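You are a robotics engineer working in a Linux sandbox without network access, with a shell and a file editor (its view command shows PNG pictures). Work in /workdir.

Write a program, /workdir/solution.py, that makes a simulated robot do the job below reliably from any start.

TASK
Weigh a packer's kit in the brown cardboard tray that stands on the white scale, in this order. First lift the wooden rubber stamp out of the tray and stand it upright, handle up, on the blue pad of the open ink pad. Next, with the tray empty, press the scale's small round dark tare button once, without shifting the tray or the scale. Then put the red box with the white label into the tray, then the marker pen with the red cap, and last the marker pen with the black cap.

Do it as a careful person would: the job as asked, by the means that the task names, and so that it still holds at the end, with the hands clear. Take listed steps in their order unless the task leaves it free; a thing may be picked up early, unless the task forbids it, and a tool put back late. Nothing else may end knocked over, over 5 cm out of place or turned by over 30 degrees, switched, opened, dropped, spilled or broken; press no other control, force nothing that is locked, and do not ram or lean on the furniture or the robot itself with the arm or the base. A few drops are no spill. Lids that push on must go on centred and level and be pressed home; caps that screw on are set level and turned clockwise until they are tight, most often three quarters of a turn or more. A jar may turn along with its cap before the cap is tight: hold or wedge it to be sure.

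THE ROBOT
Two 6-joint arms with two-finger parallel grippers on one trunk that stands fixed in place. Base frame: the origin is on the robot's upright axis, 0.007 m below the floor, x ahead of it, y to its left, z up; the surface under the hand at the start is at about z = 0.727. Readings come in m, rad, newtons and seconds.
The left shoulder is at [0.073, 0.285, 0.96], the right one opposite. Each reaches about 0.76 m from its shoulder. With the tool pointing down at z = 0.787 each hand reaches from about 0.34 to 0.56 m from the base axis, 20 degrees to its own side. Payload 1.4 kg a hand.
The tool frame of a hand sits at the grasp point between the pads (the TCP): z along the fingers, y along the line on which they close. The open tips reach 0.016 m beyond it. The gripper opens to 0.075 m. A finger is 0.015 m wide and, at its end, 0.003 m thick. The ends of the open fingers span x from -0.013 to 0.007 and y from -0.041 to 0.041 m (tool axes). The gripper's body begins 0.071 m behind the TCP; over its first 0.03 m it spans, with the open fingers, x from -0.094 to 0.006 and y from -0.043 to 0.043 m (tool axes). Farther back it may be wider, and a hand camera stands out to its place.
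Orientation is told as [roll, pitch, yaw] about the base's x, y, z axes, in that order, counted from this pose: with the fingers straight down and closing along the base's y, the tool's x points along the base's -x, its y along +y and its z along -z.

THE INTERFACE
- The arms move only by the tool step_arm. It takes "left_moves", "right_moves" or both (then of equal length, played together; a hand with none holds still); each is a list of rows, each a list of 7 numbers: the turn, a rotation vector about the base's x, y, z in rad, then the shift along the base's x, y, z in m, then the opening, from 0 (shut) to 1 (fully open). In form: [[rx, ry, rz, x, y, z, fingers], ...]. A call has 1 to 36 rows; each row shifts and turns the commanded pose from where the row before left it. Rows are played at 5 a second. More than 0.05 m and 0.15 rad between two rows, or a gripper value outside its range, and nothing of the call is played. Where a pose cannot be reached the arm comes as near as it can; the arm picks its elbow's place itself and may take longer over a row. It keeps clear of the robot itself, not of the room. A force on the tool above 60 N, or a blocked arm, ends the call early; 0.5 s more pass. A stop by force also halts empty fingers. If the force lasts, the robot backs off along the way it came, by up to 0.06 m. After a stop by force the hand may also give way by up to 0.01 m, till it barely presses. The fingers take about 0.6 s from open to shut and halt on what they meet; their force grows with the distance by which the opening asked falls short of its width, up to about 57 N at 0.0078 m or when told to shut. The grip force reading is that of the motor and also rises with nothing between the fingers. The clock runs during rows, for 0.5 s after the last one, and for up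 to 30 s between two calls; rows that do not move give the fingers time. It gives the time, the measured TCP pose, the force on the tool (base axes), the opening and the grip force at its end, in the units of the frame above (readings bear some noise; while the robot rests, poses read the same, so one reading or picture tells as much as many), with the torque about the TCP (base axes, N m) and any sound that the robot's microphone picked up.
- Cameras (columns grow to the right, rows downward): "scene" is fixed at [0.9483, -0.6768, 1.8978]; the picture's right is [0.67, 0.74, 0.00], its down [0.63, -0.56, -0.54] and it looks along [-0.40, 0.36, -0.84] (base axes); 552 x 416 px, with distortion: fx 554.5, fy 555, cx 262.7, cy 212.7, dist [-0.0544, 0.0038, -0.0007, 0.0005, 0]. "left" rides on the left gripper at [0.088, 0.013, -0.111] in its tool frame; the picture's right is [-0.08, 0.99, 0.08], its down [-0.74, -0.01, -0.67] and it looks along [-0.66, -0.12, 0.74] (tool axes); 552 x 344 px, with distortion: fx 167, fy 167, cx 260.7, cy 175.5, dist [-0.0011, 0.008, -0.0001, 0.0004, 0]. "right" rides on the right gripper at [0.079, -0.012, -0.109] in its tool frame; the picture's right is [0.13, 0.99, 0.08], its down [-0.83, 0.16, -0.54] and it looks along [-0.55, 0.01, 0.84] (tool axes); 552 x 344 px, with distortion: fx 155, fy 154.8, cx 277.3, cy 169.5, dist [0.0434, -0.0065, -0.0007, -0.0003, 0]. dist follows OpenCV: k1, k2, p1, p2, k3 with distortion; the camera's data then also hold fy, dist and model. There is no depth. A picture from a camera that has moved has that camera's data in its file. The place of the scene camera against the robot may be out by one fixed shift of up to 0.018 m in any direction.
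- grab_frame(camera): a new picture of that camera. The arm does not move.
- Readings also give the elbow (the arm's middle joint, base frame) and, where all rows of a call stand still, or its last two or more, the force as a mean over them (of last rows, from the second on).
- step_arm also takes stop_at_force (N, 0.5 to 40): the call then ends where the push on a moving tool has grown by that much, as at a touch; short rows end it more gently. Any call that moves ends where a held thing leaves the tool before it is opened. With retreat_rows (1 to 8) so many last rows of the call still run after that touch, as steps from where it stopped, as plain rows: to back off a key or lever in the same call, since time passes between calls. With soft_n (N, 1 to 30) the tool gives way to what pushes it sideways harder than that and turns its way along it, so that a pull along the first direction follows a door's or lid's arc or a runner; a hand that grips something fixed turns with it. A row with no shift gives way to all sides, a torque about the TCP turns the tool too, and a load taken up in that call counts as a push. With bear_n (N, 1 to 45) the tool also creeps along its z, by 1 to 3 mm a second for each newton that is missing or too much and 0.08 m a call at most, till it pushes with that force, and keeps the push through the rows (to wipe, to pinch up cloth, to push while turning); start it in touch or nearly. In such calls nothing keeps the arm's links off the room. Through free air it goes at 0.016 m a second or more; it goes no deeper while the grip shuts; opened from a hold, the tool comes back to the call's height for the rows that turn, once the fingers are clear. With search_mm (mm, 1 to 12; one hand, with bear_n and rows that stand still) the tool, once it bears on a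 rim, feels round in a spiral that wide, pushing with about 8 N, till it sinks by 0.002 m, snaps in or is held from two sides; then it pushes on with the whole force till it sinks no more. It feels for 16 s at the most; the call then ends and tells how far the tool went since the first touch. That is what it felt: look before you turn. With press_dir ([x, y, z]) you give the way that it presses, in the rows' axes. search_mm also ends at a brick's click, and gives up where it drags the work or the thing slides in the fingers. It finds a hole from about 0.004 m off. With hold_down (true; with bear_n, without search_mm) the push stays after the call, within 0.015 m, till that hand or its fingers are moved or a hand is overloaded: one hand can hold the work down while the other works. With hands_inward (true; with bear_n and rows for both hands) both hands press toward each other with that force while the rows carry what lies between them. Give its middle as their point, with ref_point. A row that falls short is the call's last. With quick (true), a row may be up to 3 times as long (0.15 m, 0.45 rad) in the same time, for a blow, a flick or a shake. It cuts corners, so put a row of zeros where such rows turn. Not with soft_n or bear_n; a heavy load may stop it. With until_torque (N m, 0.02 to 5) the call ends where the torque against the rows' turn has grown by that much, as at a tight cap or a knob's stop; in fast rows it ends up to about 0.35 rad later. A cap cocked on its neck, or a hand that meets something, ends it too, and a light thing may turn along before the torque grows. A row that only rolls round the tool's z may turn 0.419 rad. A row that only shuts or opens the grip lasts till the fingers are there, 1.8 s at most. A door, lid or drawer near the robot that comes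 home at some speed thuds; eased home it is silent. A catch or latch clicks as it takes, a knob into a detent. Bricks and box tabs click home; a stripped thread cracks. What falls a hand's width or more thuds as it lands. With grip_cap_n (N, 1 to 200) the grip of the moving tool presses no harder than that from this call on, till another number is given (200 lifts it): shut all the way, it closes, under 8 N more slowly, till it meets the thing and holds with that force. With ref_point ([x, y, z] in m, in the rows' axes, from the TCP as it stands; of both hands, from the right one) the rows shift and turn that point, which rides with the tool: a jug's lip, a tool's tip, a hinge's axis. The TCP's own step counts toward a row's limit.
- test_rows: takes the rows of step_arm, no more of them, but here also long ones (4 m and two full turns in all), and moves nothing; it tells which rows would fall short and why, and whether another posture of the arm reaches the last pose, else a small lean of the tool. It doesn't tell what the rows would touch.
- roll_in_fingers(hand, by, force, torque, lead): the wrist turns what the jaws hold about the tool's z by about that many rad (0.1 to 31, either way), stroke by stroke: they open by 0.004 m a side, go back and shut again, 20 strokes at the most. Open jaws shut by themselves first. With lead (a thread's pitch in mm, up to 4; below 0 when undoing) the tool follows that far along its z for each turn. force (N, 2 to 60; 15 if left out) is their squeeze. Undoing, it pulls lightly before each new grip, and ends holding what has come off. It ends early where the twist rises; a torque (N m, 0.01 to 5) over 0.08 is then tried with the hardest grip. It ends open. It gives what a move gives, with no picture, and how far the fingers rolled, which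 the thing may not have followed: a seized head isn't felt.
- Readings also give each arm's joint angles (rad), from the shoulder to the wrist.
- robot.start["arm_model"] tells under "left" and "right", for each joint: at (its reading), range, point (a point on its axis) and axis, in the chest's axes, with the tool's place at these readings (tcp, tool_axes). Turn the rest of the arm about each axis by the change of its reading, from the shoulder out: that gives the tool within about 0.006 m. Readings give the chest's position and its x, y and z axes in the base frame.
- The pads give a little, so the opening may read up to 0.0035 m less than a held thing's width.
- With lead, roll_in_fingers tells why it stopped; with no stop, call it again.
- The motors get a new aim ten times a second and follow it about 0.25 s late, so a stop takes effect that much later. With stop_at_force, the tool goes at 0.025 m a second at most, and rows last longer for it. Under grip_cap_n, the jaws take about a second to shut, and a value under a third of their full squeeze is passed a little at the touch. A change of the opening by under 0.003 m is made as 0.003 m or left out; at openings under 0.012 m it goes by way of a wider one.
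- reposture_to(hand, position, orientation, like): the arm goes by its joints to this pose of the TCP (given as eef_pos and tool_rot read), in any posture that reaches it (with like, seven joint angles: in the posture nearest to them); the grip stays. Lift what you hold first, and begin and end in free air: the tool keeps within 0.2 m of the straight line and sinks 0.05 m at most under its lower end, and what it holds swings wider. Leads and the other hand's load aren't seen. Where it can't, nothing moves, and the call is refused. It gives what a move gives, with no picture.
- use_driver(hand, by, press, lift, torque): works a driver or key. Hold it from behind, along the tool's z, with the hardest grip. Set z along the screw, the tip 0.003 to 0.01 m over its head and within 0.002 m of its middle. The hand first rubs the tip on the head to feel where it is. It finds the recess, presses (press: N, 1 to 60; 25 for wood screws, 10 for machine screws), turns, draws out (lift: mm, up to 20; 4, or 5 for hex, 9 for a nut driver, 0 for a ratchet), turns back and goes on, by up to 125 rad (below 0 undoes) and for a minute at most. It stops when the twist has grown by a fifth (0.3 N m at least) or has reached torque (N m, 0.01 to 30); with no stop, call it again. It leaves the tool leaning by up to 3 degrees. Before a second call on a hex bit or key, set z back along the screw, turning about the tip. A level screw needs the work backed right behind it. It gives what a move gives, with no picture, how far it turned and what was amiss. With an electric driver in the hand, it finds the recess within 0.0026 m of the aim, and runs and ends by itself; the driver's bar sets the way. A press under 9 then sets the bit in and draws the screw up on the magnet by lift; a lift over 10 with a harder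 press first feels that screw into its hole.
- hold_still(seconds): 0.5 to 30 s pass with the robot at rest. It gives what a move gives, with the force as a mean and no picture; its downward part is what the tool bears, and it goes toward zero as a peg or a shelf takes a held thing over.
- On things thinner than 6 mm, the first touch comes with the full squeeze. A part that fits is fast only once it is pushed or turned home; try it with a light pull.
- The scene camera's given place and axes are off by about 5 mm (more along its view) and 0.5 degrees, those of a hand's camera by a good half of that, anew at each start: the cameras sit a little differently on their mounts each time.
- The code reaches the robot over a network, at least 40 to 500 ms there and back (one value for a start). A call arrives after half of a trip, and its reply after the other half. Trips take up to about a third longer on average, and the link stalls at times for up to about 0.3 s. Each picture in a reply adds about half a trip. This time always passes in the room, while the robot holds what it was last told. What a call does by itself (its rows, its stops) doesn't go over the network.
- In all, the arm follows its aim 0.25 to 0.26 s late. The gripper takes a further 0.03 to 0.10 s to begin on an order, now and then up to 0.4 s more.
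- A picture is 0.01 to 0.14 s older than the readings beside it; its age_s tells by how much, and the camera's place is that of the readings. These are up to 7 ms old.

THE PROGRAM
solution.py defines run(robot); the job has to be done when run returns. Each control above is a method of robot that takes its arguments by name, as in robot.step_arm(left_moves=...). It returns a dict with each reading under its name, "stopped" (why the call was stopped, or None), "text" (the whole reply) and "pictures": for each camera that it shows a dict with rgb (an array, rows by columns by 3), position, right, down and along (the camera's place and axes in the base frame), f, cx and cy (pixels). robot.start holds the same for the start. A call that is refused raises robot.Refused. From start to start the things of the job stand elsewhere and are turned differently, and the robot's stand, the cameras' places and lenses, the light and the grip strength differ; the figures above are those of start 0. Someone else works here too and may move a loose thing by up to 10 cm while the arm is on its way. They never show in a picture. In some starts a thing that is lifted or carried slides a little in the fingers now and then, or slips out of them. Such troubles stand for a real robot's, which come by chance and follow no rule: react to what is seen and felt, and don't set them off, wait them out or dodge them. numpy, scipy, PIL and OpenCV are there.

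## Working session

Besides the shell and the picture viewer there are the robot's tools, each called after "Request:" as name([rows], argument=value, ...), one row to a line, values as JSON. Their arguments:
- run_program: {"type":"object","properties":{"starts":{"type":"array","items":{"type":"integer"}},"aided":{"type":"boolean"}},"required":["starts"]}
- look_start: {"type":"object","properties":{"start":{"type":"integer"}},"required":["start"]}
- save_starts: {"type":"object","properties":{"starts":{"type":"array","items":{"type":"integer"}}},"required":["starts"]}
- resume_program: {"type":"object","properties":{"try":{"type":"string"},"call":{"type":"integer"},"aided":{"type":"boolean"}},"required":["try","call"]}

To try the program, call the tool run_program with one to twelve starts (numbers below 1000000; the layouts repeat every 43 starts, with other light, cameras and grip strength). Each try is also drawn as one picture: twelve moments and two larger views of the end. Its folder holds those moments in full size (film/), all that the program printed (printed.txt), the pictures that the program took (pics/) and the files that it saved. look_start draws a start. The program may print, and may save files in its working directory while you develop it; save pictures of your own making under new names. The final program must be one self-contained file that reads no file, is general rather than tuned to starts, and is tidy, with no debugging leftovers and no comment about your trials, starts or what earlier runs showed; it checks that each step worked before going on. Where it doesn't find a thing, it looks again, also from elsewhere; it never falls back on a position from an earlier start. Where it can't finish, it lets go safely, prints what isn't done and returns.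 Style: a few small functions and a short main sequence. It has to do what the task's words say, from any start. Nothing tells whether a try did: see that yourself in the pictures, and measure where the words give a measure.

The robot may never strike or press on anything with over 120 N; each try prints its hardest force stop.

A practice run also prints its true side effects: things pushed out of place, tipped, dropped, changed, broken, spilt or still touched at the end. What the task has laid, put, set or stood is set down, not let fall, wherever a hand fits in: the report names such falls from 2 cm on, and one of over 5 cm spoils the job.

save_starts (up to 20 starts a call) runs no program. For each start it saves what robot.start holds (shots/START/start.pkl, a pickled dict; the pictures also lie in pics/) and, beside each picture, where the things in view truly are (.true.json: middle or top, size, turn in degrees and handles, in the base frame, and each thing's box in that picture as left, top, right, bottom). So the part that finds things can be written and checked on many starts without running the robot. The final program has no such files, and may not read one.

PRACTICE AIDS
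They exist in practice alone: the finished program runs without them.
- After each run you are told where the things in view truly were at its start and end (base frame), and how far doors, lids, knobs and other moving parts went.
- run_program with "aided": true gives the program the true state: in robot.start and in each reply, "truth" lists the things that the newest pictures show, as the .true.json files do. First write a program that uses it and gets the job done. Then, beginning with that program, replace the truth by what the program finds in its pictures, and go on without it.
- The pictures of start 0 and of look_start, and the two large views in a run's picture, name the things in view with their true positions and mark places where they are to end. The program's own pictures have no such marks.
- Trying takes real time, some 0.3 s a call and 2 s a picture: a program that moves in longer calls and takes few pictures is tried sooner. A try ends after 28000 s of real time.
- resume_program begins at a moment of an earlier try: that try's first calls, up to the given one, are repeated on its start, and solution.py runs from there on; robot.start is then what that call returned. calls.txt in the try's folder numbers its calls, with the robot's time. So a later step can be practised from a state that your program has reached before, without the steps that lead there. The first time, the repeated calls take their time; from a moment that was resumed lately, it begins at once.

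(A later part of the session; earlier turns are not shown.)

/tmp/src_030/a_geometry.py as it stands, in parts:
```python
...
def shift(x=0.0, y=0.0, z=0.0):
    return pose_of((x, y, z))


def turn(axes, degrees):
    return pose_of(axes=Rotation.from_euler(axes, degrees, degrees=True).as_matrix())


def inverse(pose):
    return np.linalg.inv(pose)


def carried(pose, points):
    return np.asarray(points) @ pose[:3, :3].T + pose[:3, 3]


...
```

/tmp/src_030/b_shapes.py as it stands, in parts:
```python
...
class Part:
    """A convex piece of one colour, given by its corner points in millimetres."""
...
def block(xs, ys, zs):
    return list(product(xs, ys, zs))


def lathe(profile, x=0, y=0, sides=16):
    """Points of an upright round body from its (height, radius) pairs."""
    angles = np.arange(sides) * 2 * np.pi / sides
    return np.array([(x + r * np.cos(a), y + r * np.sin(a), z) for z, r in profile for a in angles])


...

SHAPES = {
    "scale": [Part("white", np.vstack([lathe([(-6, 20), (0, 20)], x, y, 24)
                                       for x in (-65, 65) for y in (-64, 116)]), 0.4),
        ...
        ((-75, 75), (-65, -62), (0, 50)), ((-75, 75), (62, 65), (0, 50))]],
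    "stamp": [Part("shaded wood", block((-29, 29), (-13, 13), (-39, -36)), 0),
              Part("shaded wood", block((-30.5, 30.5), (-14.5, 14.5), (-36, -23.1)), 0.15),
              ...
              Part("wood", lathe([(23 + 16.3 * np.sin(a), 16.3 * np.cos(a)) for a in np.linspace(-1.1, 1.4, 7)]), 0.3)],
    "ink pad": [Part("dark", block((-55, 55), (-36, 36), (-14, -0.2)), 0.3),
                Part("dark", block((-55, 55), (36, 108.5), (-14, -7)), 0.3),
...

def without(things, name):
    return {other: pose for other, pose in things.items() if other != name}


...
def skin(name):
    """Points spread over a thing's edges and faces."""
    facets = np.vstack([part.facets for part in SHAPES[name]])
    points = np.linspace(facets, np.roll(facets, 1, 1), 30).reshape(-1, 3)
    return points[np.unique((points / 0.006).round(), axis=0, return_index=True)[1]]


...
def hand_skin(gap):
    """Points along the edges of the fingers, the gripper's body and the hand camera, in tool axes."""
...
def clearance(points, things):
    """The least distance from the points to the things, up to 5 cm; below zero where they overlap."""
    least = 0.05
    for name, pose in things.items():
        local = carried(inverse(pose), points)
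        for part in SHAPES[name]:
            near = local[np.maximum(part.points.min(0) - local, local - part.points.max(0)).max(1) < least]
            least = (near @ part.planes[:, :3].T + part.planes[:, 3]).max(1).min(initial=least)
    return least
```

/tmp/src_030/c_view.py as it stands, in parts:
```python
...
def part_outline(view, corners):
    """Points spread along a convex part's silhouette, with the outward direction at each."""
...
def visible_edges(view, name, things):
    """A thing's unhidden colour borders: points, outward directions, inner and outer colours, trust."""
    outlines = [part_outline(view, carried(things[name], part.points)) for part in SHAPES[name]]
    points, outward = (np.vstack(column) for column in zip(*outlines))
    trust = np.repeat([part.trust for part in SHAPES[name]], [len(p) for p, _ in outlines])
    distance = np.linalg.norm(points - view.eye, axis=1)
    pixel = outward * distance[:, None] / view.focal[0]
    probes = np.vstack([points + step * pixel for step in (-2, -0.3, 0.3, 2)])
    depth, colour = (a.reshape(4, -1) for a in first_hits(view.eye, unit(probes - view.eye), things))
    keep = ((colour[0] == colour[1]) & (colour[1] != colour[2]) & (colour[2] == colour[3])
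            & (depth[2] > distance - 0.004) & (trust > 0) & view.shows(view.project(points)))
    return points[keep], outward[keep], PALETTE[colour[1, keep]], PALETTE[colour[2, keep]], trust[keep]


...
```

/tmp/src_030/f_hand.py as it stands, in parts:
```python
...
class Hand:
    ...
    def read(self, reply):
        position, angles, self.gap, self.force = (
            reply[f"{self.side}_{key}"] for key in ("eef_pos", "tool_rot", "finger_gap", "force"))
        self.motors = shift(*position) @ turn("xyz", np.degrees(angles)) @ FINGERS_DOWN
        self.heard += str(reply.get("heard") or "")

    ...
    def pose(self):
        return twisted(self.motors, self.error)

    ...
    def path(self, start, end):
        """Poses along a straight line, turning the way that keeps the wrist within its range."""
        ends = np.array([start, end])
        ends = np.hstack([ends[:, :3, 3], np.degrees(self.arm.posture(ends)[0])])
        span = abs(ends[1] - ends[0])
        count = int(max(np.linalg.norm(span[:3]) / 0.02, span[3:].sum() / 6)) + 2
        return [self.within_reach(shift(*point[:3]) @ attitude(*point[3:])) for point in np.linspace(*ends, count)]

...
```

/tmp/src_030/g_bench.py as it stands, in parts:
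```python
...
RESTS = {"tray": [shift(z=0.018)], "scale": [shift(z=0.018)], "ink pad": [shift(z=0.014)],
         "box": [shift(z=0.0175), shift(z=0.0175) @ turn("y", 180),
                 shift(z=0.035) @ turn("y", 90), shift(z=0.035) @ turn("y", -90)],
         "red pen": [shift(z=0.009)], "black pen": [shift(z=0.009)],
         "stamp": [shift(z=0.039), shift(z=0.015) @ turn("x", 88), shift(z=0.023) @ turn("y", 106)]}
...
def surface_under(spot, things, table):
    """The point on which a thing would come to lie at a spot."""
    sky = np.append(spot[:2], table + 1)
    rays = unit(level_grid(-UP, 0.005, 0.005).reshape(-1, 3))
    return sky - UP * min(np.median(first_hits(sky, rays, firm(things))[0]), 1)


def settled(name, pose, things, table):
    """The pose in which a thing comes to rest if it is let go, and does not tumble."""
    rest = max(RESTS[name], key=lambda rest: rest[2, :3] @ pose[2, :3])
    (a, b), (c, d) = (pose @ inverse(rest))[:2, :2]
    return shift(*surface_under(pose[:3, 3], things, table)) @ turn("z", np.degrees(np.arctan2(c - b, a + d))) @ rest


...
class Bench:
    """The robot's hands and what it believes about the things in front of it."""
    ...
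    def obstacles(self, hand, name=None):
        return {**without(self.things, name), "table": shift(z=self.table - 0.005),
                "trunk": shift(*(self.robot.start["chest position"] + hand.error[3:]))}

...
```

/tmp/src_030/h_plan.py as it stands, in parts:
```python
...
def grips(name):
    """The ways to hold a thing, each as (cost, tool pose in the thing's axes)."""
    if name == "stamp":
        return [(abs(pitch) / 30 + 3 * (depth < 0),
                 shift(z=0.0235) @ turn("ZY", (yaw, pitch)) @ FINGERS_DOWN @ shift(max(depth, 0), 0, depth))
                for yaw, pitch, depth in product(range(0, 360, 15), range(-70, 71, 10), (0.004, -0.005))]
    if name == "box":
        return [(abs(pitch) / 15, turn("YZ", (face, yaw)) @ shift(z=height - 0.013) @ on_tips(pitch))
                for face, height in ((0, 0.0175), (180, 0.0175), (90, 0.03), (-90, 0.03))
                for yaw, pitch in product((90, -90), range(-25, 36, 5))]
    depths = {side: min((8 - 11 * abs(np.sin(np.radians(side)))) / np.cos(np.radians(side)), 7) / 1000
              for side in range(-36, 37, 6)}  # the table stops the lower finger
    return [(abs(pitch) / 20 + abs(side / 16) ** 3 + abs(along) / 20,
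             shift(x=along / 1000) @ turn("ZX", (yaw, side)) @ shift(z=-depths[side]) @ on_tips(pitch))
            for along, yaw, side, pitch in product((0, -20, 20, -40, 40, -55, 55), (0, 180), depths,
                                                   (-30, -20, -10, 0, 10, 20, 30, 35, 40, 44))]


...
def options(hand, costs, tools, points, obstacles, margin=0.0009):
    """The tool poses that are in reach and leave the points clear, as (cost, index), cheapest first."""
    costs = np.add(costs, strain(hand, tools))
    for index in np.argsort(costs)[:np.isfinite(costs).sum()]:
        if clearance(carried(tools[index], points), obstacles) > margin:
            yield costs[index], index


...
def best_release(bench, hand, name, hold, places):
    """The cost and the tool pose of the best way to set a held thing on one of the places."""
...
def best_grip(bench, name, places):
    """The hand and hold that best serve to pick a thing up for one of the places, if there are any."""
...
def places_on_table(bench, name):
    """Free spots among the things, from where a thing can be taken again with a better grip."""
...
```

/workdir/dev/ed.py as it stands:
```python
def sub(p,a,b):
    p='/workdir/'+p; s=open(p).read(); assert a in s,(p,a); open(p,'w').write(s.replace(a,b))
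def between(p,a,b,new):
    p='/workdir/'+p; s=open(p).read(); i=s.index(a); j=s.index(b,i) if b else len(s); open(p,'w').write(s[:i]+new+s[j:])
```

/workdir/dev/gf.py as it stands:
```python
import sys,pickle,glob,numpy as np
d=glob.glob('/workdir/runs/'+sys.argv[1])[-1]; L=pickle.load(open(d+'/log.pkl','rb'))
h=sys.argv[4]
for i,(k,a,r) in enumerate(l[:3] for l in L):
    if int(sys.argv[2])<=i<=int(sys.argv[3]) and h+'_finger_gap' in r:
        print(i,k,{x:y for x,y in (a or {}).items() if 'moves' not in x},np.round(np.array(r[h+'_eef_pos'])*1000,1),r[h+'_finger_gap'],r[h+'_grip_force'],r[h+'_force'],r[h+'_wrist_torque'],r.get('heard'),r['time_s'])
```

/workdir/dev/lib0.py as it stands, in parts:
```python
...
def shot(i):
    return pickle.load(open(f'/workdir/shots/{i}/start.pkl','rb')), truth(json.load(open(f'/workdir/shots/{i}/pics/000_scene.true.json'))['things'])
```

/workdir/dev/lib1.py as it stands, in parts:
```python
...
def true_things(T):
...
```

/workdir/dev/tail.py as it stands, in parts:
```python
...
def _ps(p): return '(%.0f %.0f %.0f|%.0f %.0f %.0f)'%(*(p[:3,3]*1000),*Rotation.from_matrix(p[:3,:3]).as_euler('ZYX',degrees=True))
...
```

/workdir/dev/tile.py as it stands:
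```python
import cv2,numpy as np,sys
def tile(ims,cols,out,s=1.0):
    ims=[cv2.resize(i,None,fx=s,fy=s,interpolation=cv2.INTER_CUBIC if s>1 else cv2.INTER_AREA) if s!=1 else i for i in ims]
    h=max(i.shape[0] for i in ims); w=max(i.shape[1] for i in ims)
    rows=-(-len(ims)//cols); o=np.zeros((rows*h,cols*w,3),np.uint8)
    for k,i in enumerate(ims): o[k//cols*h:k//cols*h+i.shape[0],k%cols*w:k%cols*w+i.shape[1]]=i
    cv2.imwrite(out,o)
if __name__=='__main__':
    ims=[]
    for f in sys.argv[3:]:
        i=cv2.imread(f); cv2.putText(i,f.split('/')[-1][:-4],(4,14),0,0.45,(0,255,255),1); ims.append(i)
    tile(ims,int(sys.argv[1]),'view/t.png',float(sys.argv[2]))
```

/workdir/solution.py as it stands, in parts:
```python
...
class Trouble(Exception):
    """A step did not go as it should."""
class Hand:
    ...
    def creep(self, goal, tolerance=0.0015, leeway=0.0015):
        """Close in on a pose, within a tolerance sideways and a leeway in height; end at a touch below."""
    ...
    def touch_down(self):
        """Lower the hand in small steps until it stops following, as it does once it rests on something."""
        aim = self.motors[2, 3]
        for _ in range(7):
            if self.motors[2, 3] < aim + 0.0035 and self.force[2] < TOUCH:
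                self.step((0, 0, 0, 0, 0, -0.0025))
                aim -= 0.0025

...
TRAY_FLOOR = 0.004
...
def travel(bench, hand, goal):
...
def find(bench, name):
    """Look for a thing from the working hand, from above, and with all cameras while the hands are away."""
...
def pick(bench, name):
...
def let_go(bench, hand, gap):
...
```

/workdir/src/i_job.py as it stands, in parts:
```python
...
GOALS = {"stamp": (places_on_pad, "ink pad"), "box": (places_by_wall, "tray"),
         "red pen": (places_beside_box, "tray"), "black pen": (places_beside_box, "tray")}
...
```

View /workdir/view/t.png

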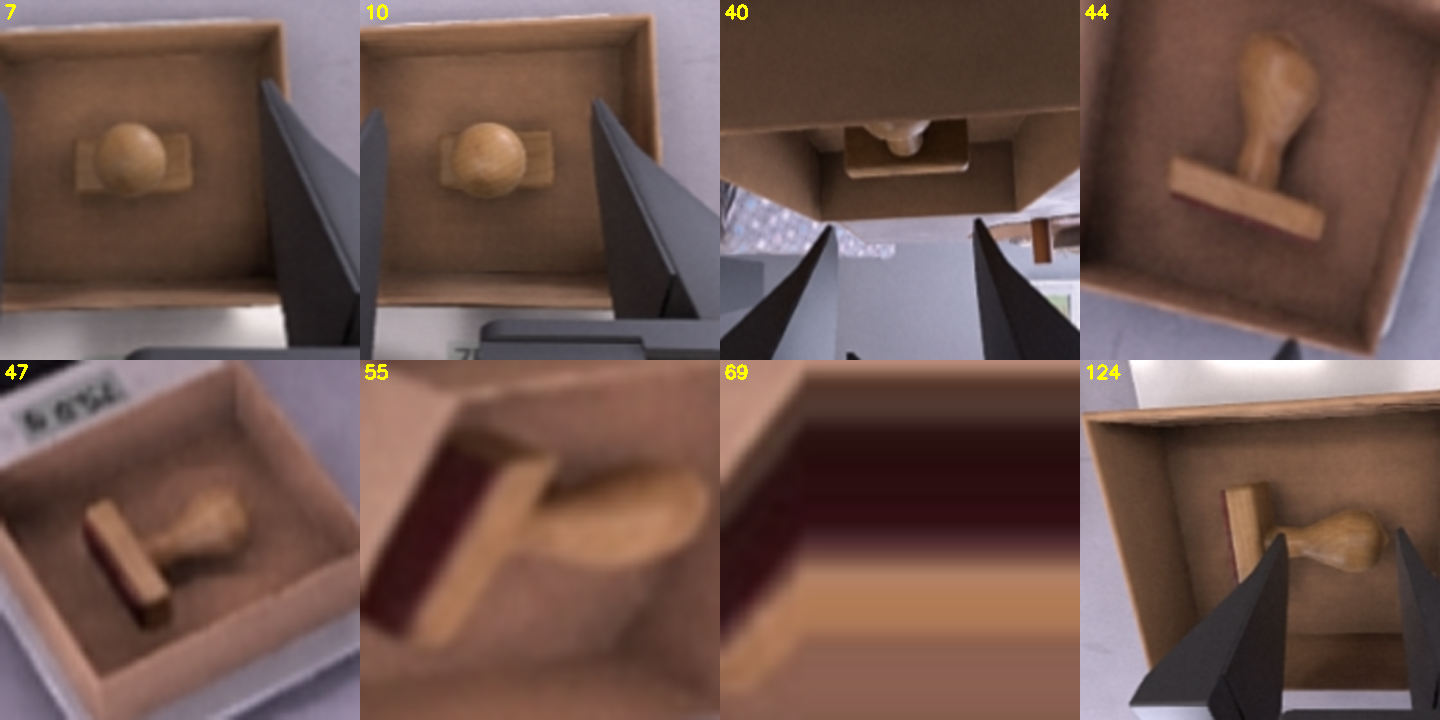

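```bash
cd /workdir; export OMP_NUM_THREADS=1 OPENBLAS_NUM_THREADS=1; cd dev; python - <<'E'
from ed import *
between('src/b_shapes.py','    "stamp": [Part("shaded wood", block((-29','    "ink pad"','''    "stamp": [Part("shaded wood", RUBBER, 0), Part("shaded wood", MOUNT, 0.15), Part("shaded wood", NECK, 0.1),
              Part("wood", block((-30.5, 30.5), (-14.5, 14.5), (-23.2, -23)), 0.5), Part("wood", lathe(KNOB), 0.3)],
    "lying stamp": [Part("dark", RUBBER, 0.1), Part("shaded wood", MOUNT, 0.1), Part("wood", NECK, 0.2),
                    Part("wood", block((-30.5, 30.5), (14.4, 14.6), (-36, -23)), 0.5),
                    Part("wood", lathe([(-4, 7.5), *KNOB]), 0.4)],
''')
sub('src/b_shapes.py','SHAPES = {\n','''RUBBER = block((-29, 29), (-13, 13), (-39, -36))
MOUNT = block((-30.5, 30.5), (-14.5, 14.5), (-36, -23.1))
NECK = lathe([(-23, 7.5), (10, 9)])
KNOB = [(23 + 16.3 * np.sin(angle), 16.3 * np.cos(angle)) for angle in np.linspace(-1.1, 1.4, 7)]
SHAPES = {
''')
sub('src/b_shapes.py','def without(','''def looks(name, pose):
    """A thing's parts as they show: the light falls on other faces of the stamp once it has toppled."""
    return SHAPES["lying stamp" if name == "stamp" and pose[2, 2] < 0.6 else name]


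def without(''')
sub('src/c_view.py','        for part in SHAPES[name]:\n            middle','        for part in looks(name, pose):\n            middle')
sub('src/c_view.py','''    outlines = [part_outline(view, carried(things[name], part.points)) for part in SHAPES[name]]
''','''    parts = looks(name, things[name])
    outlines = [part_outline(view, carried(things[name], part.points)) for part in parts]
''')
sub('src/c_view.py','[part.trust for part in SHAPES[name]]','[part.trust for part in parts]')
sub('src/h_plan.py','range(-70, 71, 10), (0.004, -0.005))','range(-90, 91, 10), (0.004, -0.005))')
E
cat p1.py; cat le.py
```

```text
from lib1 import *
import time,types
from multiprocessing import Pool
class Stop(Exception): pass
def one(i):
    s,T=shot(i); b=Bench(types.SimpleNamespace(start=s)); b.things=true_things(T); b.table=T['box']['foot_top_z'][0]
    b.things['tray']=b.things['scale'].copy(); b.known_top=ConvexHull([p[:2,3] for p in b.things.values()]).equations
    for n in ('red pen','black pen'): b.things[n][2,3]=b.table+.009
    t0=time.time()
    def d(n,depth=0):
        pl=GOALS[n][0](b,n); tb=places_on_table(b,n)
        try: r=best_grip(b,n,pl+tb)
        except Trouble: r=None
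        if r is None or depth>2: return f'{n[:3]} NONE|'
        via=np.isinf(best_release(b,r[0],n,r[1],pl)[0])
        if via: pl=tb
        h,g=r; c2,tool=best_release(b,h,n,g,pl); p=tool@inverse(g); r1=h.posture(b.things[n]@g)[1]; q=inverse(b.things['tray'])@p
        o='%s %s %.0f r%.2f'%(n[:3],h.side[0],c2,r1)
        if 'pen' in n: o+=' h%.0f t%.0f x%.0f s%.0f'%(q[2,3]*1000-13,np.degrees(q[2,0]),g[0,3]*1000,np.degrees(np.arcsin(abs(g[2,1]))))
        if n=='box': o+=' y%.0f t%.0f p%.0f'%(q[1,3]*1000,np.degrees(q[2,0]),-np.degrees(np.arcsin(g[2,0])))
        b.things[n]=settled(n,p,without(b.things,n),b.table)
        return o+' VIA '+d(n,depth+1) if via else o+'|'
    o=d('stamp')
    def tr(b,h,goal): raise Stop('c%.0f '%(1000*clearance(carried(shift(z=-HOVER-.022)@goal,hand_skin(0)),{'tray':b.things['tray']}))+h.side[0]+str(Rotation.from_matrix((inverse(b.things['scale'])@goal@FINGERS_DOWN)[:3,:3]).as_euler('ZYX',degrees=True).round().astype(int)))
    sys.modules['lib1'].travel=tr
    try: press_tare(b)
    except Exception as e: o+=str(e)
    return ' '.join([str(i),o,d('box'),d('red pen'),d('black pen'),'%.0fs'%(time.time()-t0)])
for l in Pool(2).imap(one,range(int(sys.argv[1]),int(sys.argv[2]))): print(l)
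"""le.py run:n...: redo looks, print the outcome"""
import sys; A=sys.argv[1:]; sys.argv=['',0,1]
exec(open('/workdir/dev/lb.py').read().split('def one')[0])
np.set_printoptions(suppress=True,precision=1,linewidth=200); S=np.array([57.3]*3+[1000]*3)
for a in A:
    f,ns=a.split(':'); start,o=pickle.load(open('/workdir/looks/%s.pkl'%f,'rb')); prev=None
    for n in ns.split(','):
        st=[s for s in o if s['n']==int(n)][0]; b,h=make(start,st); nm=st['name']
        if prev and h: b.things=prev[0].things; h.error=prev[1].error; h.mount=prev[1].mount; h.load=prev[1].load
        ok=b.look(h,nm); prev=b,h
        if not h: print(f,n,nm,st['ok'],ok); continue
        rel=lambda T,H:(inverse(T)@H)[:3,3]*1000
        print(f,n,nm,st['ok'],ok,'err',h.error*S,'rel',rel(b.things[nm],h.pose),'was',rel(st['things_after'][nm],twisted(h.motors,st['after'])),'mount',twist_between(h.given_mount,h.mount)*S,*[(p[:3,3]*1000,np.degrees(np.arcsin(p[2,0])).round()) for p in h.load.values()])
```

```bash
cd /workdir/dev; export OMP_NUM_THREADS=1 OPENBLAS_NUM_THREADS=1; cat > s1.py <<'E'
from lib1 import *
import time,types
from multiprocessing import Pool
def one(i):
    s,T=shot(i); b=Bench(types.SimpleNamespace(start=s)); b.things=true_things(T); b.table=T['box']['foot_top_z'][0]
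    b.things['tray']=b.things['scale'].copy(); b.known_top=ConvexHull([p[:2,3] for p in b.things.values()]).equations
    for n in ('red pen','black pen'): b.things[n][2,3]=b.table+.009
    n='stamp'; rng=np.random.default_rng(i); out=[]
    def d(depth=0):
        pl=GOALS[n][0](b,n); tb=places_on_table(b,n)
        r=best_grip(b,n,pl+tb)
        if r is None or depth>3: return 'NONE'
        via=np.isinf(best_release(b,r[0],n,r[1],pl)[0])
        h,g=r; c2,tool=best_release(b,h,n,g,tb if via else pl); p=tool@inverse(g)
        o='%s p%.0f'%(h.side[0],np.degrees(np.arctan2(g[2,0],-g[2,2])))
        b.things[n]=settled(n,p,without(b.things,n),b.table)
        return o+(' up>' if p[2,2]>.9 else ' lie%s>'%np.round(p[:2,2],1))+d(depth+1) if via else o
    for k in range(6):
        t0=time.time()
        while True:
            spot=surface_under(b.things['tray'][:3,3]+rng.normal(0,.015 if k<3 else .12,3),without(b.things,n),b.table)
            p=shift(*spot)@turn('z',rng.random()*360)@RESTS[n][1]
            if clearance(carried(shift(z=.003)@p,skin(n)),without(b.things,n))>0 and (k<3 or spot[2]<b.table+.002): break
        b.things[n]=p; o=d()
        out.append('%d %s %s %s %.0fs'%(i,'tray' if k<3 else 'table',np.round(p[:2,2],1),o,time.time()-t0))
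    return '\n'.join(out)
for l in Pool(2).imap(one,range(int(sys.argv[1]),int(sys.argv[2]))): print(l,flush=True)
E
timeout 550 python s1.py 0 6
```

```text
0 tray [ 0.1 -1. ] r p50 3s
0 tray [-1.   0.1] r p60 3s
0 tray [ 0. -1.] r p70 3s
0 table [ 0.9 -0.5] NONE 2s
0 table [-0.8  0.6] r p-50 3s
0 table [0.9 0.5] l p-50 2s
1 tray [-0.3 -0.9] r p50 3s
1 tray [0.5 0.8] l p90 lie[0.5 0.9]>l p-60 up>l p0 9s
1 tray [-0.2  1. ] l p70 lie[-0.9  0.5]>l p70 lie[-0.9  0.5]>l p70 lie[-0.9  0.5]>l p70 lie[-0.9  0.5]>NONE 16s
1 table [1.  0.2] NONE 3s
1 table [-0.6 -0.8] NONE 3s
1 table [-0. -1.] r p40 4s
2 tray [ 0.5 -0.8] r p60 4s
2 tray [ 0.3 -0.9] NONE 4s
2 tray [ 0.8 -0.6] r p-70 4s
2 table [-0.7 -0.7] NONE 3s
2 table [0.6 0.8] l p-60 up>l p0 8s
2 table [0. 1.] NONE 3s
3 tray [ 0.8 -0.5] r p60 up>l p-30 9s
3 tray [-0.3 -1. ] r p70 lie[-0.9  0.5]>l p70 8s
3 tray [1.  0.3] NONE 4s
3 table [-0.9 -0.5] NONE 3s
3 table [-0.9  0.3] l p50 4s
3 table [-0.5 -0.9] NONE 4s
4 tray [ 0.5 -0.9] r p60 3s
4 tray [0.7 0.7] NONE 3s
4 tray [-0.6  0.8] NONE 3s
4 table [-0.3 -1. ] r p70 2s
4 table [-0.8  0.6] r p60 2s
4 table [-0.4 -0.9] r p40 3s
5 tray [1.  0.2] NONE 3s
5 tray [ 0.3 -1. ] NONE 3s
5 tray [ 1.  -0.1] NONE 3s
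5 table [ 0.4 -0.9] r p-70 3s
5 table [-0.9  0.3] NONE 3s
5 table [0.9 0.4] l p-90 lie[0.5 0.9]>l p-70 6s
```

```bash
cd /workdir/dev; export OMP_NUM_THREADS=1 OPENBLAS_NUM_THREADS=1; python - <<'E'
s=open('s1.py').read()
s=s.replace("if r is None or depth>3: return 'NONE'","""if r is None or depth>3:
            c,H=(np.array(x) for x in zip(*grips(n))); f=[[(round(np.degrees(np.arctan2(H[j][2,0],-H[j][2,2])))) for _,j in options(h,c,b.things[n]@H,hand_skin(.048),b.obstacles(h,n))] for h in b.hands]
            return 'NONE grips %s places %d rel %s'%([sorted(set(x)) for x in f],len(tb),((b.things[n]-b.things['tray'])[:2,3]*1000).round())""")
open('s1.py','w').write(s)
E
timeout 550 python s1.py 0 6 | grep NONE
```

```text
0 table [ 0.9 -0.5] NONE grips [[], []] places 244 rel [-279.  -26.] 3s
1 tray [-0.2  1. ] l p70 lie[-0.9  0.5]>l p70 lie[-0.9  0.5]>l p70 lie[-0.9  0.5]>l p70 lie[-0.9  0.5]>NONE grips [[70, 80], [70, 80, 90]] places 238 rel [155.   4.] 17s
1 table [1.  0.2] NONE grips [[], []] places 0 rel [-325. -227.] 3s
1 table [-0.6 -0.8] NONE grips [[], []] places 220 rel [-198.   31.] 3s
2 tray [ 0.3 -0.9] NONE grips [[], []] places 786 rel [27. 17.] 4s
2 table [-0.7 -0.7] NONE grips [[], []] places 718 rel [-208. -181.] 4s
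2 table [0. 1.] NONE grips [[], []] places 681 rel [ 29. 216.] 4s
3 tray [1.  0.3] NONE grips [[], []] places 501 rel [ 7. -4.] 4s
3 table [-0.9 -0.5] NONE grips [[], []] places 109 rel [-339.  123.] 3s
3 table [-0.5 -0.9] NONE grips [[], []] places 502 rel [-197.    7.] 4s
4 tray [0.7 0.7] NONE grips [[], []] places 227 rel [5. 8.] 3s
4 tray [-0.6  0.8] NONE grips [[], []] places 248 rel [-29.  17.] 3s
5 tray [1.  0.2] NONE grips [[], []] places 468 rel [-12. -20.] 3s
5 tray [ 0.3 -1. ] NONE grips [[], []] places 467 rel [17.  2.] 3s
5 tray [ 1.  -0.1] NONE grips [[], []] places 453 rel [11. 25.] 3s
5 table [-0.9  0.3] NONE grips [[], []] places 440 rel [-131. -163.] 4s
```

```bash
cd /workdir/dev; cat > stage.py <<'E'


# ======== practice staging: tip the stamp on its side first
_bring=bring
def bring(bench,name):
    global places_on_table
    if name=='stamp' and name not in bench.handled:
        rng=np.random.default_rng(int(abs(bench.things['tray'][1,3])*1e6)); mode=rng.integers(2); print('STAGE mode %d'%mode)
        keep,goal=places_on_table,GOALS[name]
        tip=shift(z=-0.029)@turn('x',38)@shift(z=0.039)
        if mode<1: spots=[(rng.random()*3,bench.things['tray']@shift(z=TRAY_FLOOR+.003)@turn('z',y)@shift(y=.035)@RESTS[name][0]@tip) for y in range(0,360,10)]
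        else: spots=[(c+rng.random()*3,p@shift(y=.035)@tip) for c,p in keep(bench,name) if p[2,2]>.99]
        spots=[(c,p) for c,p in spots if clearance(carried(p,skin(name)),without(bench.things,name))>0]
        places_on_table=lambda *a:[]; GOALS[name]=(lambda *a:spots,None)
        try:
            hand=pick(bench,name); tool=best_release(bench,hand,name,inverse(hand.load[name]),spots)[1]
            travel(bench,hand,shift(z=.07)@tool); hand.creep(tool,.003); hand.touch_down(); let_go(bench,hand,.06)
        finally: places_on_table,GOALS[name]=keep,goal
        print('STAGED '+_ps(bench.things[name]))
        find(bench,name)
    _bring(bench,name)
    raise Trouble('end of staging')
E
cd ..; cat src/*.py dev/tail.py dev/stage.py > solution.py; python -c "import solution"
```

```text
(no output)
```

Request:
run_program(starts=[0,2,3,5,6,8])

```text
start 0: the program ran to its end; ended at 167 s after 72 calls; force stops 0; side effects: none; picture: runs/032_start0/film.png
truly, at the start (base frame, m): rubber stamp middle [0.422, -0.249, 0.788], turned 85.0 degrees; ink pad top [0.493, -0.004, 0.741], turned 35.0 degrees; packing scale tare button middle [0.306, -0.295, 0.746], slid to -0.0 (shut 0.0, open 0.002); sealed box of zip bags middle [0.337, -0.469, 0.744], turned -38.0 degrees; packing tray middle [0.422, -0.249, 0.77], turned 85.0 degrees; marker pen middle [0.61, -0.459, 0.736], turned 92.0 degrees; marker pen middle [0.675, -0.068, 0.736], turned -72.0 degrees; packing scale middle [0.396, -0.247, 0.736], turned -95.0 degrees; ink pad middle [0.472, 0.026, 0.735], turned 35.0 degrees
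truly, at the end (base frame, m): rubber stamp middle [0.494, -0.004, 0.78], turned 35.0 degrees; ink pad top [0.493, -0.004, 0.741], turned 35.0 degrees; packing scale tare button middle [0.306, -0.295, 0.746], slid to -0.0 (shut 0.0, open 0.002); sealed box of zip bags middle [0.337, -0.469, 0.744], turned -38.0 degrees; packing tray middle [0.422, -0.251, 0.77], turned 85.0 degrees; marker pen middle [0.61, -0.459, 0.736], turned 92.0 degrees; marker pen middle [0.675, -0.068, 0.736], turned -72.0 degrees; packing scale middle [0.396, -0.247, 0.736], turned -95.0 degrees; wooden bench dog middle [0.581, -0.676, 0.75], turned 84.0 degrees
truly, parts that move: packing scale tare button slides from 0 (shut) to 2 (open) mm: -0 at the start, -0 to -0 on the way, -0 at the end
STAGE mode 0
STAGED (427 -241 794|-14 0 0)
Giving up: end of staging
Not done: stand the stamp on the ink pad; press the tare button; put the box into the tray; put the red pen into the tray; put the black pen into the tray; check the result
calls 72 robot time 166.7 cpu 54

start 2: the program ran to its end; ended at 409 s after 120 calls; force stops 0; side effects: stamp tipped; stamp was dropped, not set down; rubber stamp was let fall 8 cm into its place; picture: runs/032_start2/film.png
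truly, at the start (base frame, m): rubber stamp middle [0.34, 0.005, 0.779], turned 101.0 degrees; ink pad top [0.285, 0.239, 0.732], turned 90.0 degrees; packing scale tare button middle [0.24, -0.07, 0.737], slid to -0.0 (shut 0.0, open 0.002); sealed box of zip bags middle [0.326, -0.212, 0.736], turned -92.0 degrees; packing tray middle [0.34, 0.005, 0.761], turned 101.0 degrees; marker pen middle [0.645, -0.18, 0.727], turned -100.0 degrees; marker pen middle [0.438, 0.267, 0.727], turned -138.0 degrees; packing scale middle [0.315, 0.0, 0.727], turned -79.0 degrees; ink pad middle [0.249, 0.239, 0.726], turned 90.0 degrees
truly, at the end (base frame, m): rubber stamp middle [0.424, -0.246, 0.741], turned -132.0 degrees; ink pad top [0.285, 0.239, 0.732], turned 90.0 degrees; packing scale tare button middle [0.24, -0.07, 0.737], slid to -0.0 (shut 0.0, open 0.002); sealed box of zip bags middle [0.325, -0.212, 0.736], turned -92.0 degrees; packing tray middle [0.342, 0.005, 0.761], turned 102.0 degrees; marker pen middle [0.645, -0.18, 0.727], turned -100.0 degrees; marker pen middle [0.438, 0.267, 0.727], turned -138.0 degrees; ink pad middle [0.249, 0.239, 0.726], turned 90.0 degrees
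truly, parts that move: packing scale tare button slides from 0 (shut) to 2 (open) mm: -0 at the start, -0 to -0 on the way, -0 at the end
STAGE mode 1
STAGED (427 -123 773|30 0 0)
While bringing the stamp: stopped in row 5 (right hand): the held thing left the tool; the commanded pose is now the measured one
While bringing the stamp: stopped in row 5 (right hand): the held thing left the tool; the commanded pose is now the measured one
While bringing the stamp: the stamp cannot be set down as it is held
Giving up: the stamp is not to be seen
Not done: stand the stamp on the ink pad; press the tare button; put the box into the tray; put the red pen into the tray; put the black pen into the tray; check the result
calls 120 robot time 408.8 cpu 188

start 3: the program ran to its end; ended at 203 s after 76 calls; force stops 0; side effects: none; picture: runs/032_start3/film.png
truly, at the start (base frame, m): rubber stamp middle [0.383, 0.04, 0.772], turned 98.0 degrees; ink pad top [0.305, 0.244, 0.725], turned -13.0 degrees; packing scale tare button middle [0.28, -0.031, 0.73], slid to -0.0 (shut 0.0, open 0.002); sealed box of zip bags middle [0.366, -0.219, 0.728], turned 136.0 degrees; packing tray middle [0.383, 0.04, 0.754], turned 98.0 degrees; marker pen middle [0.574, -0.187, 0.72], turned 158.0 degrees; marker pen middle [0.488, 0.357, 0.72], turned -15.0 degrees; ink pad middle [0.313, 0.279, 0.719], turned -13.0 degrees; packing scale middle [0.357, 0.036, 0.72], turned -82.0 degrees
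truly, at the end (base frame, m): rubber stamp middle [0.306, 0.244, 0.764], turned 168.0 degrees; ink pad top [0.305, 0.244, 0.725], turned -13.0 degrees; packing scale tare button middle [0.28, -0.031, 0.73], slid to -0.0 (shut 0.0, open 0.002); sealed box of zip bags middle [0.366, -0.219, 0.728], turned 136.0 degrees; packing tray middle [0.383, 0.04, 0.754], turned 98.0 degrees; marker pen middle [0.574, -0.187, 0.72], turned 158.0 degrees; marker pen middle [0.488, 0.357, 0.72], turned -15.0 degrees; ink pad middle [0.313, 0.279, 0.719], turned -13.0 degrees
truly, parts that move: packing scale tare button slides from 0 (shut) to 2 (open) mm: -0 at the start, -0 to -0 on the way, -0 at the end
STAGE mode 1
STAGED (489 279 757|-90 0 0)
Giving up: end of staging
Not done: stand the stamp on the ink pad; press the tare button; put the box into the tray; put the red pen into the tray; put the black pen into the tray; check the result
calls 76 robot time 203.1 cpu 89

start 5: the program ran to its end; ended at 287 s after 124 calls; force stops 0; side effects: none; picture: runs/032_start5/film.png
truly, at the start (base frame, m): rubber stamp middle [0.396, 0.027, 0.771], turned 87.0 degrees; ink pad top [0.432, 0.247, 0.724], turned 118.0 degrees; packing scale tare button middle [0.281, -0.022, 0.729], slid to -0.0 (shut 0.0, open 0.002); sealed box of zip bags middle [0.356, -0.237, 0.728], turned 24.0 degrees; packing tray middle [0.396, 0.027, 0.753], turned 87.0 degrees; marker pen middle [0.61, -0.243, 0.719], turned -34.0 degrees; marker pen middle [0.547, 0.345, 0.719], turned 173.0 degrees; packing scale middle [0.37, 0.028, 0.719], turned -93.0 degrees; ink pad middle [0.4, 0.23, 0.718], turned 118.0 degrees
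truly, at the end (base frame, m): rubber stamp middle [0.43, 0.242, 0.763], turned 121.0 degrees; ink pad top [0.432, 0.247, 0.724], turned 118.0 degrees; packing scale tare button middle [0.281, -0.022, 0.729], slid to -0.0 (shut 0.0, open 0.002); sealed box of zip bags middle [0.356, -0.237, 0.728], turned 24.0 degrees; packing tray middle [0.396, 0.027, 0.753], turned 87.0 degrees; marker pen middle [0.61, -0.243, 0.719], turned -34.0 degrees; marker pen middle [0.547, 0.345, 0.719], turned 173.0 degrees; ink pad middle [0.4, 0.23, 0.718], turned 118.0 degrees; wooden bench dog middle [0.643, -0.559, 0.733], turned 89.0 degrees
truly, parts that move: packing scale tare button slides from 0 (shut) to 2 (open) mm: -0 at the start, -0 to -0 on the way, -0 at the end
STAGE mode 0
STAGED (386 12 791|157 0 0)
solution.py:1241: UserWarning: Gimbal lock detected. Setting third angle to zero since it is not possible to uniquely determine all angles.
  r=f(*a,**k); after(r,*a,**k); return r
While bringing the stamp: the stamp cannot be set down as it is held
Giving up: end of staging
Not done: stand the stamp on the ink pad; press the tare button; put the box into the tray; put the red pen into the tray; put the black pen into the tray; check the result
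calls 124 robot time 287.0 cpu 92

start 6: the program ran to its end; ended at 339 s after 157 calls; force stops 0; side effects: none; picture: runs/032_start6/film.png
truly, at the start (base frame, m): rubber stamp middle [0.438, -0.108, 0.778], turned 97.0 degrees; ink pad top [0.432, 0.176, 0.731], turned 47.0 degrees; packing scale tare button middle [0.333, -0.177, 0.736], slid to -0.0 (shut 0.0, open 0.002); sealed box of zip bags middle [0.456, -0.385, 0.735], turned 12.0 degrees; packing tray middle [0.438, -0.108, 0.76], turned 97.0 degrees; marker pen middle [0.664, -0.333, 0.726], turned -103.0 degrees; marker pen middle [0.65, 0.101, 0.726], turned -138.0 degrees; packing scale middle [0.412, -0.112, 0.726], turned -83.0 degrees; ink pad middle [0.406, 0.201, 0.725], turned 47.0 degrees
truly, at the end (base frame, m): rubber stamp middle [0.436, 0.175, 0.77], turned -135.0 degrees; ink pad top [0.432, 0.176, 0.731], turned 47.0 degrees; packing scale tare button middle [0.333, -0.177, 0.736], slid to -0.0 (shut 0.0, open 0.002); sealed box of zip bags middle [0.456, -0.385, 0.735], turned 12.0 degrees; packing tray middle [0.438, -0.108, 0.76], turned 97.0 degrees; marker pen middle [0.664, -0.333, 0.726], turned -103.0 degrees; marker pen middle [0.65, 0.101, 0.726], turned -138.0 degrees; ink pad middle [0.406, 0.201, 0.725], turned 47.0 degrees; wooden bench dog middle [0.614, -0.548, 0.74], turned 88.0 degrees; packing scale middle [0.412, -0.112, 0.726], turned -83.0 degrees
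truly, parts that move: packing scale tare button slides from 0 (shut) to 2 (open) mm: -0 at the start, -0 to -0 on the way, -0 at the end
STAGE mode 0
STAGED (449 -111 780|-73 0 0)
While bringing the stamp: the stamp cannot be set down as it is held
While bringing the stamp: the stamp cannot be set down as it is held
Giving up: end of staging
Not done: stand the stamp on the ink pad; press the tare button; put the box into the tray; put the red pen into the tray; put the black pen into the tray; check the result
calls 157 robot time 339.3 cpu 112

start 8: the program ran to its end; ended at 538 s after 204 calls; force stops 0; side effects: none; picture: runs/032_start8/film.png
truly, at the start (base frame, m): rubber stamp middle [0.438, 0.05, 0.786], turned 85.0 degrees; ink pad top [0.383, 0.232, 0.739], turned -96.0 degrees; packing scale tare button middle [0.322, 0.004, 0.744], slid to -0.0 (shut 0.0, open 0.002); sealed box of zip bags middle [0.481, -0.216, 0.743], turned -98.0 degrees; packing tray middle [0.438, 0.05, 0.768], turned 85.0 degrees; marker pen middle [0.588, -0.136, 0.734], turned 80.0 degrees; marker pen middle [0.664, 0.171, 0.734], turned -6.0 degrees; ink pad middle [0.419, 0.228, 0.733], turned -96.0 degrees; packing scale middle [0.412, 0.052, 0.734], turned -95.0 degrees
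truly, at the end (base frame, m): rubber stamp middle [0.388, 0.233, 0.778], turned -97.0 degrees; ink pad top [0.383, 0.232, 0.739], turned -96.0 degrees; packing scale tare button middle [0.322, 0.004, 0.744], slid to -0.0 (shut 0.0, open 0.002); sealed box of zip bags middle [0.481, -0.216, 0.743], turned -98.0 degrees; packing tray middle [0.438, 0.05, 0.768], turned 85.0 degrees; marker pen middle [0.588, -0.136, 0.734], turned 80.0 degrees; marker pen middle [0.664, 0.171, 0.734], turned -6.0 degrees; ink pad middle [0.419, 0.228, 0.733], turned -96.0 degrees; wooden bench dog middle [0.646, -0.581, 0.748], turned 90.0 degrees
truly, parts that move: packing scale tare button slides from 0 (shut) to 2 (open) mm: -0 at the start, -0 to -0 on the way, -0 at the end
STAGE mode 1
STAGED (457 -88 780|30 0 0)
solution.py:1241: UserWarning: Gimbal lock detected. Setting third angle to zero since it is not possible to uniquely determine all angles.
  r=f(*a,**k); after(r,*a,**k); return r
While bringing the stamp: the stamp cannot be set down as it is held
While bringing the stamp: the stamp cannot be set down as it is held
While bringing the stamp: the stamp cannot be set down as it is held
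While bringing the stamp: the left hand's camera does not show the stamp
Giving up: end of staging
Not done: stand the stamp on the ink pad; press the tare button; put the box into the tray; put the red pen into the tray; put the black pen into the tray; check the result
calls 204 robot time 537.5 cpu 201
```

```bash
cd /workdir; cat > dev/st.sh <<'E'
#!/bin/bash
# st.sh run key: short trace after staging
sed -n '/STAGED/,$p' /workdir/runs/$1/trace.txt | sed -E 's/ (tra|ink|box|red|bla|sca)[0-9]\.[0-9]+//g; s/err\[[^]]*\]//; s/ [0-9]+\/[0-9]+//g; s/ t [0-9.]+//' | cut -c1-130
E
chmod +x dev/st.sh; dev/st.sh 032_start2; echo; dev/st.sh 032_start8 | grep -v -E "crept|look (left|right) tray"
```

```text
STAGED (427 -123 773|30 0 0)
30 look right stamp True sta0.52 (451 -155 749|35 -0 88) 
30 PLAN stamp ('right', '(0 4 26|-90 -60 -180)', array([ 15., -14.,  27., 111.]))
32   fingers 0.0751 0.0 F [0.7, 0.2, -2.2]
34 look right stamp True sta0.65 (451 -158 749|34 0 88) 
37 look right stamp True sta0.53 (449 -154 749|34 -0 88) 
40   crept [-0.1 0.2 0.1 -0.7 0.0 -0.5] F [-1.8, 0.3, 2.5]
42   fingers 0.0304 23.2 F [-2.2, -0.3, 1.0]
   ! 43 {'stopped': 'stopped in row 5 (right hand): the held thing left the tool; the commanded pose is now the measured one'}
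While bringing the stamp: stopped in row 5 (right hand): the held thing left the tool; the commanded pose is now the measured one
46   fingers 0.0149 0.1 F [-2.3, -0.5, 0.4]
50 look right stamp True sta0.67 (453 -162 749|31 0 88) 
50 PLAN stamp ('right', '(0 -0 18|90 50 180)', array([  3., -22.,  32., -58.]))
52   fingers 0.0745 0.0 F [1.3, 0.4, -0.9]
55 look right stamp True sta0.71 (455 -161 749|32 0 88) 
58 look right stamp True sta0.60 (456 -161 749|32 0 88) 
61   crept [0.0 -0.5 -0.2 1.0 0.1 0.6] F [-6.6, -0.9, 2.7]
64   fingers 0.0302 21.6 F [-3.4, -1.4, 2.7]
   ! 65 {'stopped': 'stopped in row 5 (right hand): the held thing left the tool; the commanded pose is now the measured one'}
While bringing the stamp: stopped in row 5 (right hand): the held thing left the tool; the commanded pose is now the measured one
68   fingers 0.0155 0.1 F [-1.8, -0.1, 0.6]
72 look right stamp True sta0.57 (464 -171 749|32 -0 88) 
72 PLAN stamp ('right', '(0 4 26|-90 -60 -180)', array([ 12., -13.,  27., 110.]))
74   fingers 0.0749 0.1 F [4.7, -0.9, -2.1]
77 look right stamp True sta0.67 (461 -169 749|32 0 88) 
80 look right stamp True sta0.60 (461 -169 749|32 0 88) 
83   crept [-0.1 0.1 -0.2 -0.6 -0.9 0.6] F [-3.8, -0.6, 1.4]
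85   fingers 0.0304 23.3 F [3.6, 0.3, 0.9]
While bringing the stamp: the stamp cannot be set down as it is held
89 look right tray False sta0.56 (345 -15 752|101 0 -0)  (-23 -1 16|-89 0 -120)
92 look right tray False sta0.56 (345 -15 752|101 0 -0)  (-27 -1 21|-89 0 -117)
94   crept [1.0 0.7 -0.2 -2.3 -0.6 -14.2] F [-0.9, -2.9, 10.5]
95 look right tray False sta0.51 (345 -15 752|101 0 -0)  (-31 -0 27|-89 0 -114)
95   crept [-1.4 -0.8 -0.2 -4.7 -25.3 -28.9] F [-0.9, -2.9, 10.5]
96 look right tray False sta0.52 (345 -15 752|101 0 -0)  (-33 0 30|-89 -0 -113)
96   crept [-2.6 -1.1 0.1 -6.4 -23.6 -41.0] F [-0.9, -2.9, 10.5]
98   fingers 0.0554 0.0 F [-0.3, -0.1, -0.6]
104 look right stamp False (466 -174 773|30 0 0) 
106   fingers 0.0751 0.0 F [0.5, 0.4, -2.3]
109 look right stamp False sta0.11 (466 -174 773|30 0 0) 
111 look None stamp False sta0.26 (466 -174 773|30 0 0) None
112 look left stamp False sta0.16 (466 -174 773|30 0 0) 
113 look right stamp False sta0.38 (466 -174 773|30 0 0) 
Giving up: the stamp is not to be seen
116   fingers 0.0751 0.1 F [2.9, -1.2, 0.3]
Not done: stand the stamp on the ink pad; press the tare button; put the box into the tray; put the red pen into the tray; put the
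calls 120 robot time 408.8 cpu 188

STAGED (457 -88 780|30 0 0)
31 look right stamp False sta0.40 (457 -88 780|30 0 0) 
33   fingers 0.0746 0.1 F [3.9, 0.9, -0.9]
35 look right stamp False sta0.31 (457 -88 780|30 0 0) 
38 look None stamp True sta0.59 (470 -103 756|33 0 88) None
38 PLAN stamp ('right', '(0 5 25|-90 -70 -180)', array([ 20.,  -7.,  19., 100.]))
40 look right stamp True sta0.55 (511 -135 747|33 -1 86) 
40 PLAN stamp ('right', '(0 5 24|90 -90 0)', array([23., -2., -4., 97.]))
42 look right stamp True sta0.73 (510 -136 747|33 -1 86) 
45 look right stamp True sta0.75 (510 -134 747|33 -1 86) 
50   fingers 0.0306 23.3 F [-5.6, -2.6, 3.4]
While bringing the stamp: the stamp cannot be set down as it is held
68   fingers 0.0555 0.1 F [-5.2, -1.9, 1.7]
72 look right stamp True sta0.76 (449 -102 756|-117 0 88) 
72 PLAN stamp ('right', '(0 4 26|-90 -60 -180)', array([ 33.,  10., -24., -60.]))
74   fingers 0.075 0.1 F [1.0, 0.6, -1.9]
76 look right stamp True sta0.78 (449 -102 756|-117 0 88) 
79 look right stamp True sta0.54 (451 -102 756|-117 0 88) 
86   fingers 0.0304 23.5 F [3.3, 1.6, -0.4]
While bringing the stamp: the stamp cannot be set down as it is held
105   fingers 0.0554 0.0 F [-0.1, -0.1, 2.7]
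109 look right stamp True sta0.90 (458 -101 756|-87 0 88) 
109 PLAN stamp ('right', '(0 3 27|-90 -40 -180)', array([ 34.,  40., -23., -25.]))
111   fingers 0.075 0.1 F [-1.2, -0.6, -1.8]
113 look right stamp True sta0.84 (458 -101 756|-87 0 88) 
116 look right stamp True sta0.81 (460 -101 756|-87 0 88) 
121   fingers 0.0306 23.3 F [-2.3, 0.3, 2.1]
While bringing the stamp: the stamp cannot be set down as it is held
143   fingers 0.0546 0.0 F [0.1, -0.8, 1.4]
147 look right stamp True sta0.87 (455 -100 780|-180 -0 -0) 
147 PLAN stamp ('left', '(1 -1 18|-45 30 180)', array([-45.,  32.,  -1.,  -2.]))
151 look left stamp True sta0.55 (455 -100 780|178 -0 -0) 
155 look left stamp False sta0.43 (455 -100 780|178 -0 -0) 
While bringing the stamp: the left hand's camera does not show the stamp
158   fingers 0.075 0.1 F [-4.7, 3.4, -0.3]
162 look left stamp True sta0.53 (455 -99 780|178 -0 -0) 
162 PLAN stamp ('left', '(0 -1 18|-75 30 180)', array([-43.,  27., -17., -32.]))
164 look left stamp True sta0.68 (454 -101 780|-179 -0 -0) 
167 look left stamp True sta0.62 (455 -100 780|-179 -0 -0) 
173   fingers 0.0299 23.7 F [-0.9, 0.4, 0.6]
176 look left ink pad True sta0.59 (375 236 755|-96 0 0)  (2 1 19|-77 7 152)
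179 look left ink pad True sta0.58 (375 236 755|-95 0 0)  (2 1 19|-77 7 151)
182 look left ink pad True sta0.50 (376 235 755|-95 0 0)  (4 -0 15|-77 7 152)
186 look left ink pad True sta0.56 (377 236 755|-96 0 0)  (4 -1 16|-77 7 152)
193   fingers 0.0549 0.1 F [-0.4, -0.6, -0.6]
197 look left stamp True sta0.65 (382 237 794|-96 0 0) 
Giving up: end of staging
200   fingers 0.0699 0.1 F [0.0, 1.5, -1.5]
Not done: stand the stamp on the ink pad; press the tare button; put the box into the tray; put the red pen into the tray; put the
calls 204 robot time 537.5 cpu 201
```

```bash
cd /workdir; export OMP_NUM_THREADS=1 OPENBLAS_NUM_THREADS=1; python dev/gf.py 032_start2 85 101 right; python - <<'E'
import pickle,sys,cv2
sys.path.insert(0,'dev')
from tile import tile
L=pickle.load(open('runs/032_start2/log.pkl','rb'))
print(L[94][2]['right_joint angles'],L[94][2]['right_tool_rot'],L[94][2]['right_elbow'],L[93][1],L[94][1])
tile([list(L[n][2]['pictures'].values())[0]['rgb'][...,::-1].copy() for n in (89,96,111,113)],2,'view/t.png')
E
```

```text
85 hold_still {'seconds': 0.5} [ 467.7 -175.9  735.3] 0.0304 23.3 [3.6, 0.3, 0.9] [0.02, -0.06, 0.0] None 238.5
86 step_arm {} [ 465.4 -176.7  768.1] 0.0304 22.7 [-0.4, -0.2, -3.1] [-0.04, 0.0, -0.02] None 240.3
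87 hold_still {'seconds': 0.5} [ 465.4 -176.7  768.1] 0.0304 22.9 [0.6, 1.6, -1.7] [-0.02, -0.05, -0.03] None 241.6
88 step_arm {} [ 451.5 -181.9  856.8] 0.0304 23.6 [-0.8, -0.7, 0.9] [0.03, 0.04, -0.05] None 252.9
90 step_arm {} [ 456.7 -150.8  862.1] 0.0304 22.7 [0.7, -0.6, 1.5] [-0.01, 0.07, -0.02] None 262.9
91 step_arm {} [ 455.5 -150.7  845.1] 0.0304 23.5 [0.5, 0.1, 1.4] [0.04, 0.11, -0.03] None 264.2
93 step_arm {} [ 456.5 -145.6  846.2] 0.0304 23.0 [-2.7, -4.6, 5.8] [0.45, 0.32, 0.06] None 272.9
94 step_arm {} [ 455.9 -144.8  845.2] 0.0304 23.1 [-0.9, -2.9, 10.5] [0.77, 0.5, 0.09] None 274.3
97 step_arm {} [ 458.9 -144.3  849.6] 0.0554 0.0 [-0.1, -0.5, -0.3] [0.04, 0.0, -0.01] None 292.3
98 hold_still {'seconds': 0.5} [ 458.9 -144.3  849.6] 0.0554 0.0 [-0.3, -0.1, -0.6] [0.02, 0.0, 0.0] None 293.6
99 step_arm {} [ 456.9 -144.2  846.6] 0.0554 0.1 [4.0, 3.8, 1.8] [0.34, 0.24, -0.02] None 295.0
100 step_arm {} [ 456.  -145.2  848.4] 0.0554 0.1 [2.6, 4.5, -1.5] [-0.05, -0.07, 0.03] None 296.4
101 step_arm {} [ 455.9 -145.9  855.9] 0.0554 0.0 [0.0, 0.2, -3.0] [0.06, -0.04, -0.04] None 297.8
[0.768, 1.129, 0.0, 1.237, 1.293, 2.637, -1.016] [0.051, 1.138, 2.129] [0.2459, -0.1198, 1.0731] {'right_moves': [[-0.02095586363819698, -0.0154191231194631, -0.004073226431578172, -2.534390196413591e-06, 0.003634586751700913, -0.005510239509406837, 0.0], [-0.02585546281304185, -0.008875935808164596, -0.002017014141356464, -0.0010737252866664937, 0.0025690056191503136, -0.0070465244395075954, 0.0], [0.0, 0.0, 0.0, 0.0, 0.0, 0.0, 0.0]]} {'right_moves': [[0.011485712885070318, 0.007754278321356263, -0.006938613535062256, -0.0024534653128420445, -0.00038971327406101127, -0.009441914266156915, 0.0], [0.005050904758145774, 0.005620236184902414, -0.0035645969518457096, -0.0019126980182711975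, -0.00033144348102755525, -0.007933620819395127, 0.0], [0.0, 0.0, 0.0, 0.0, 0.0, 0.0, 0.0]]}
```

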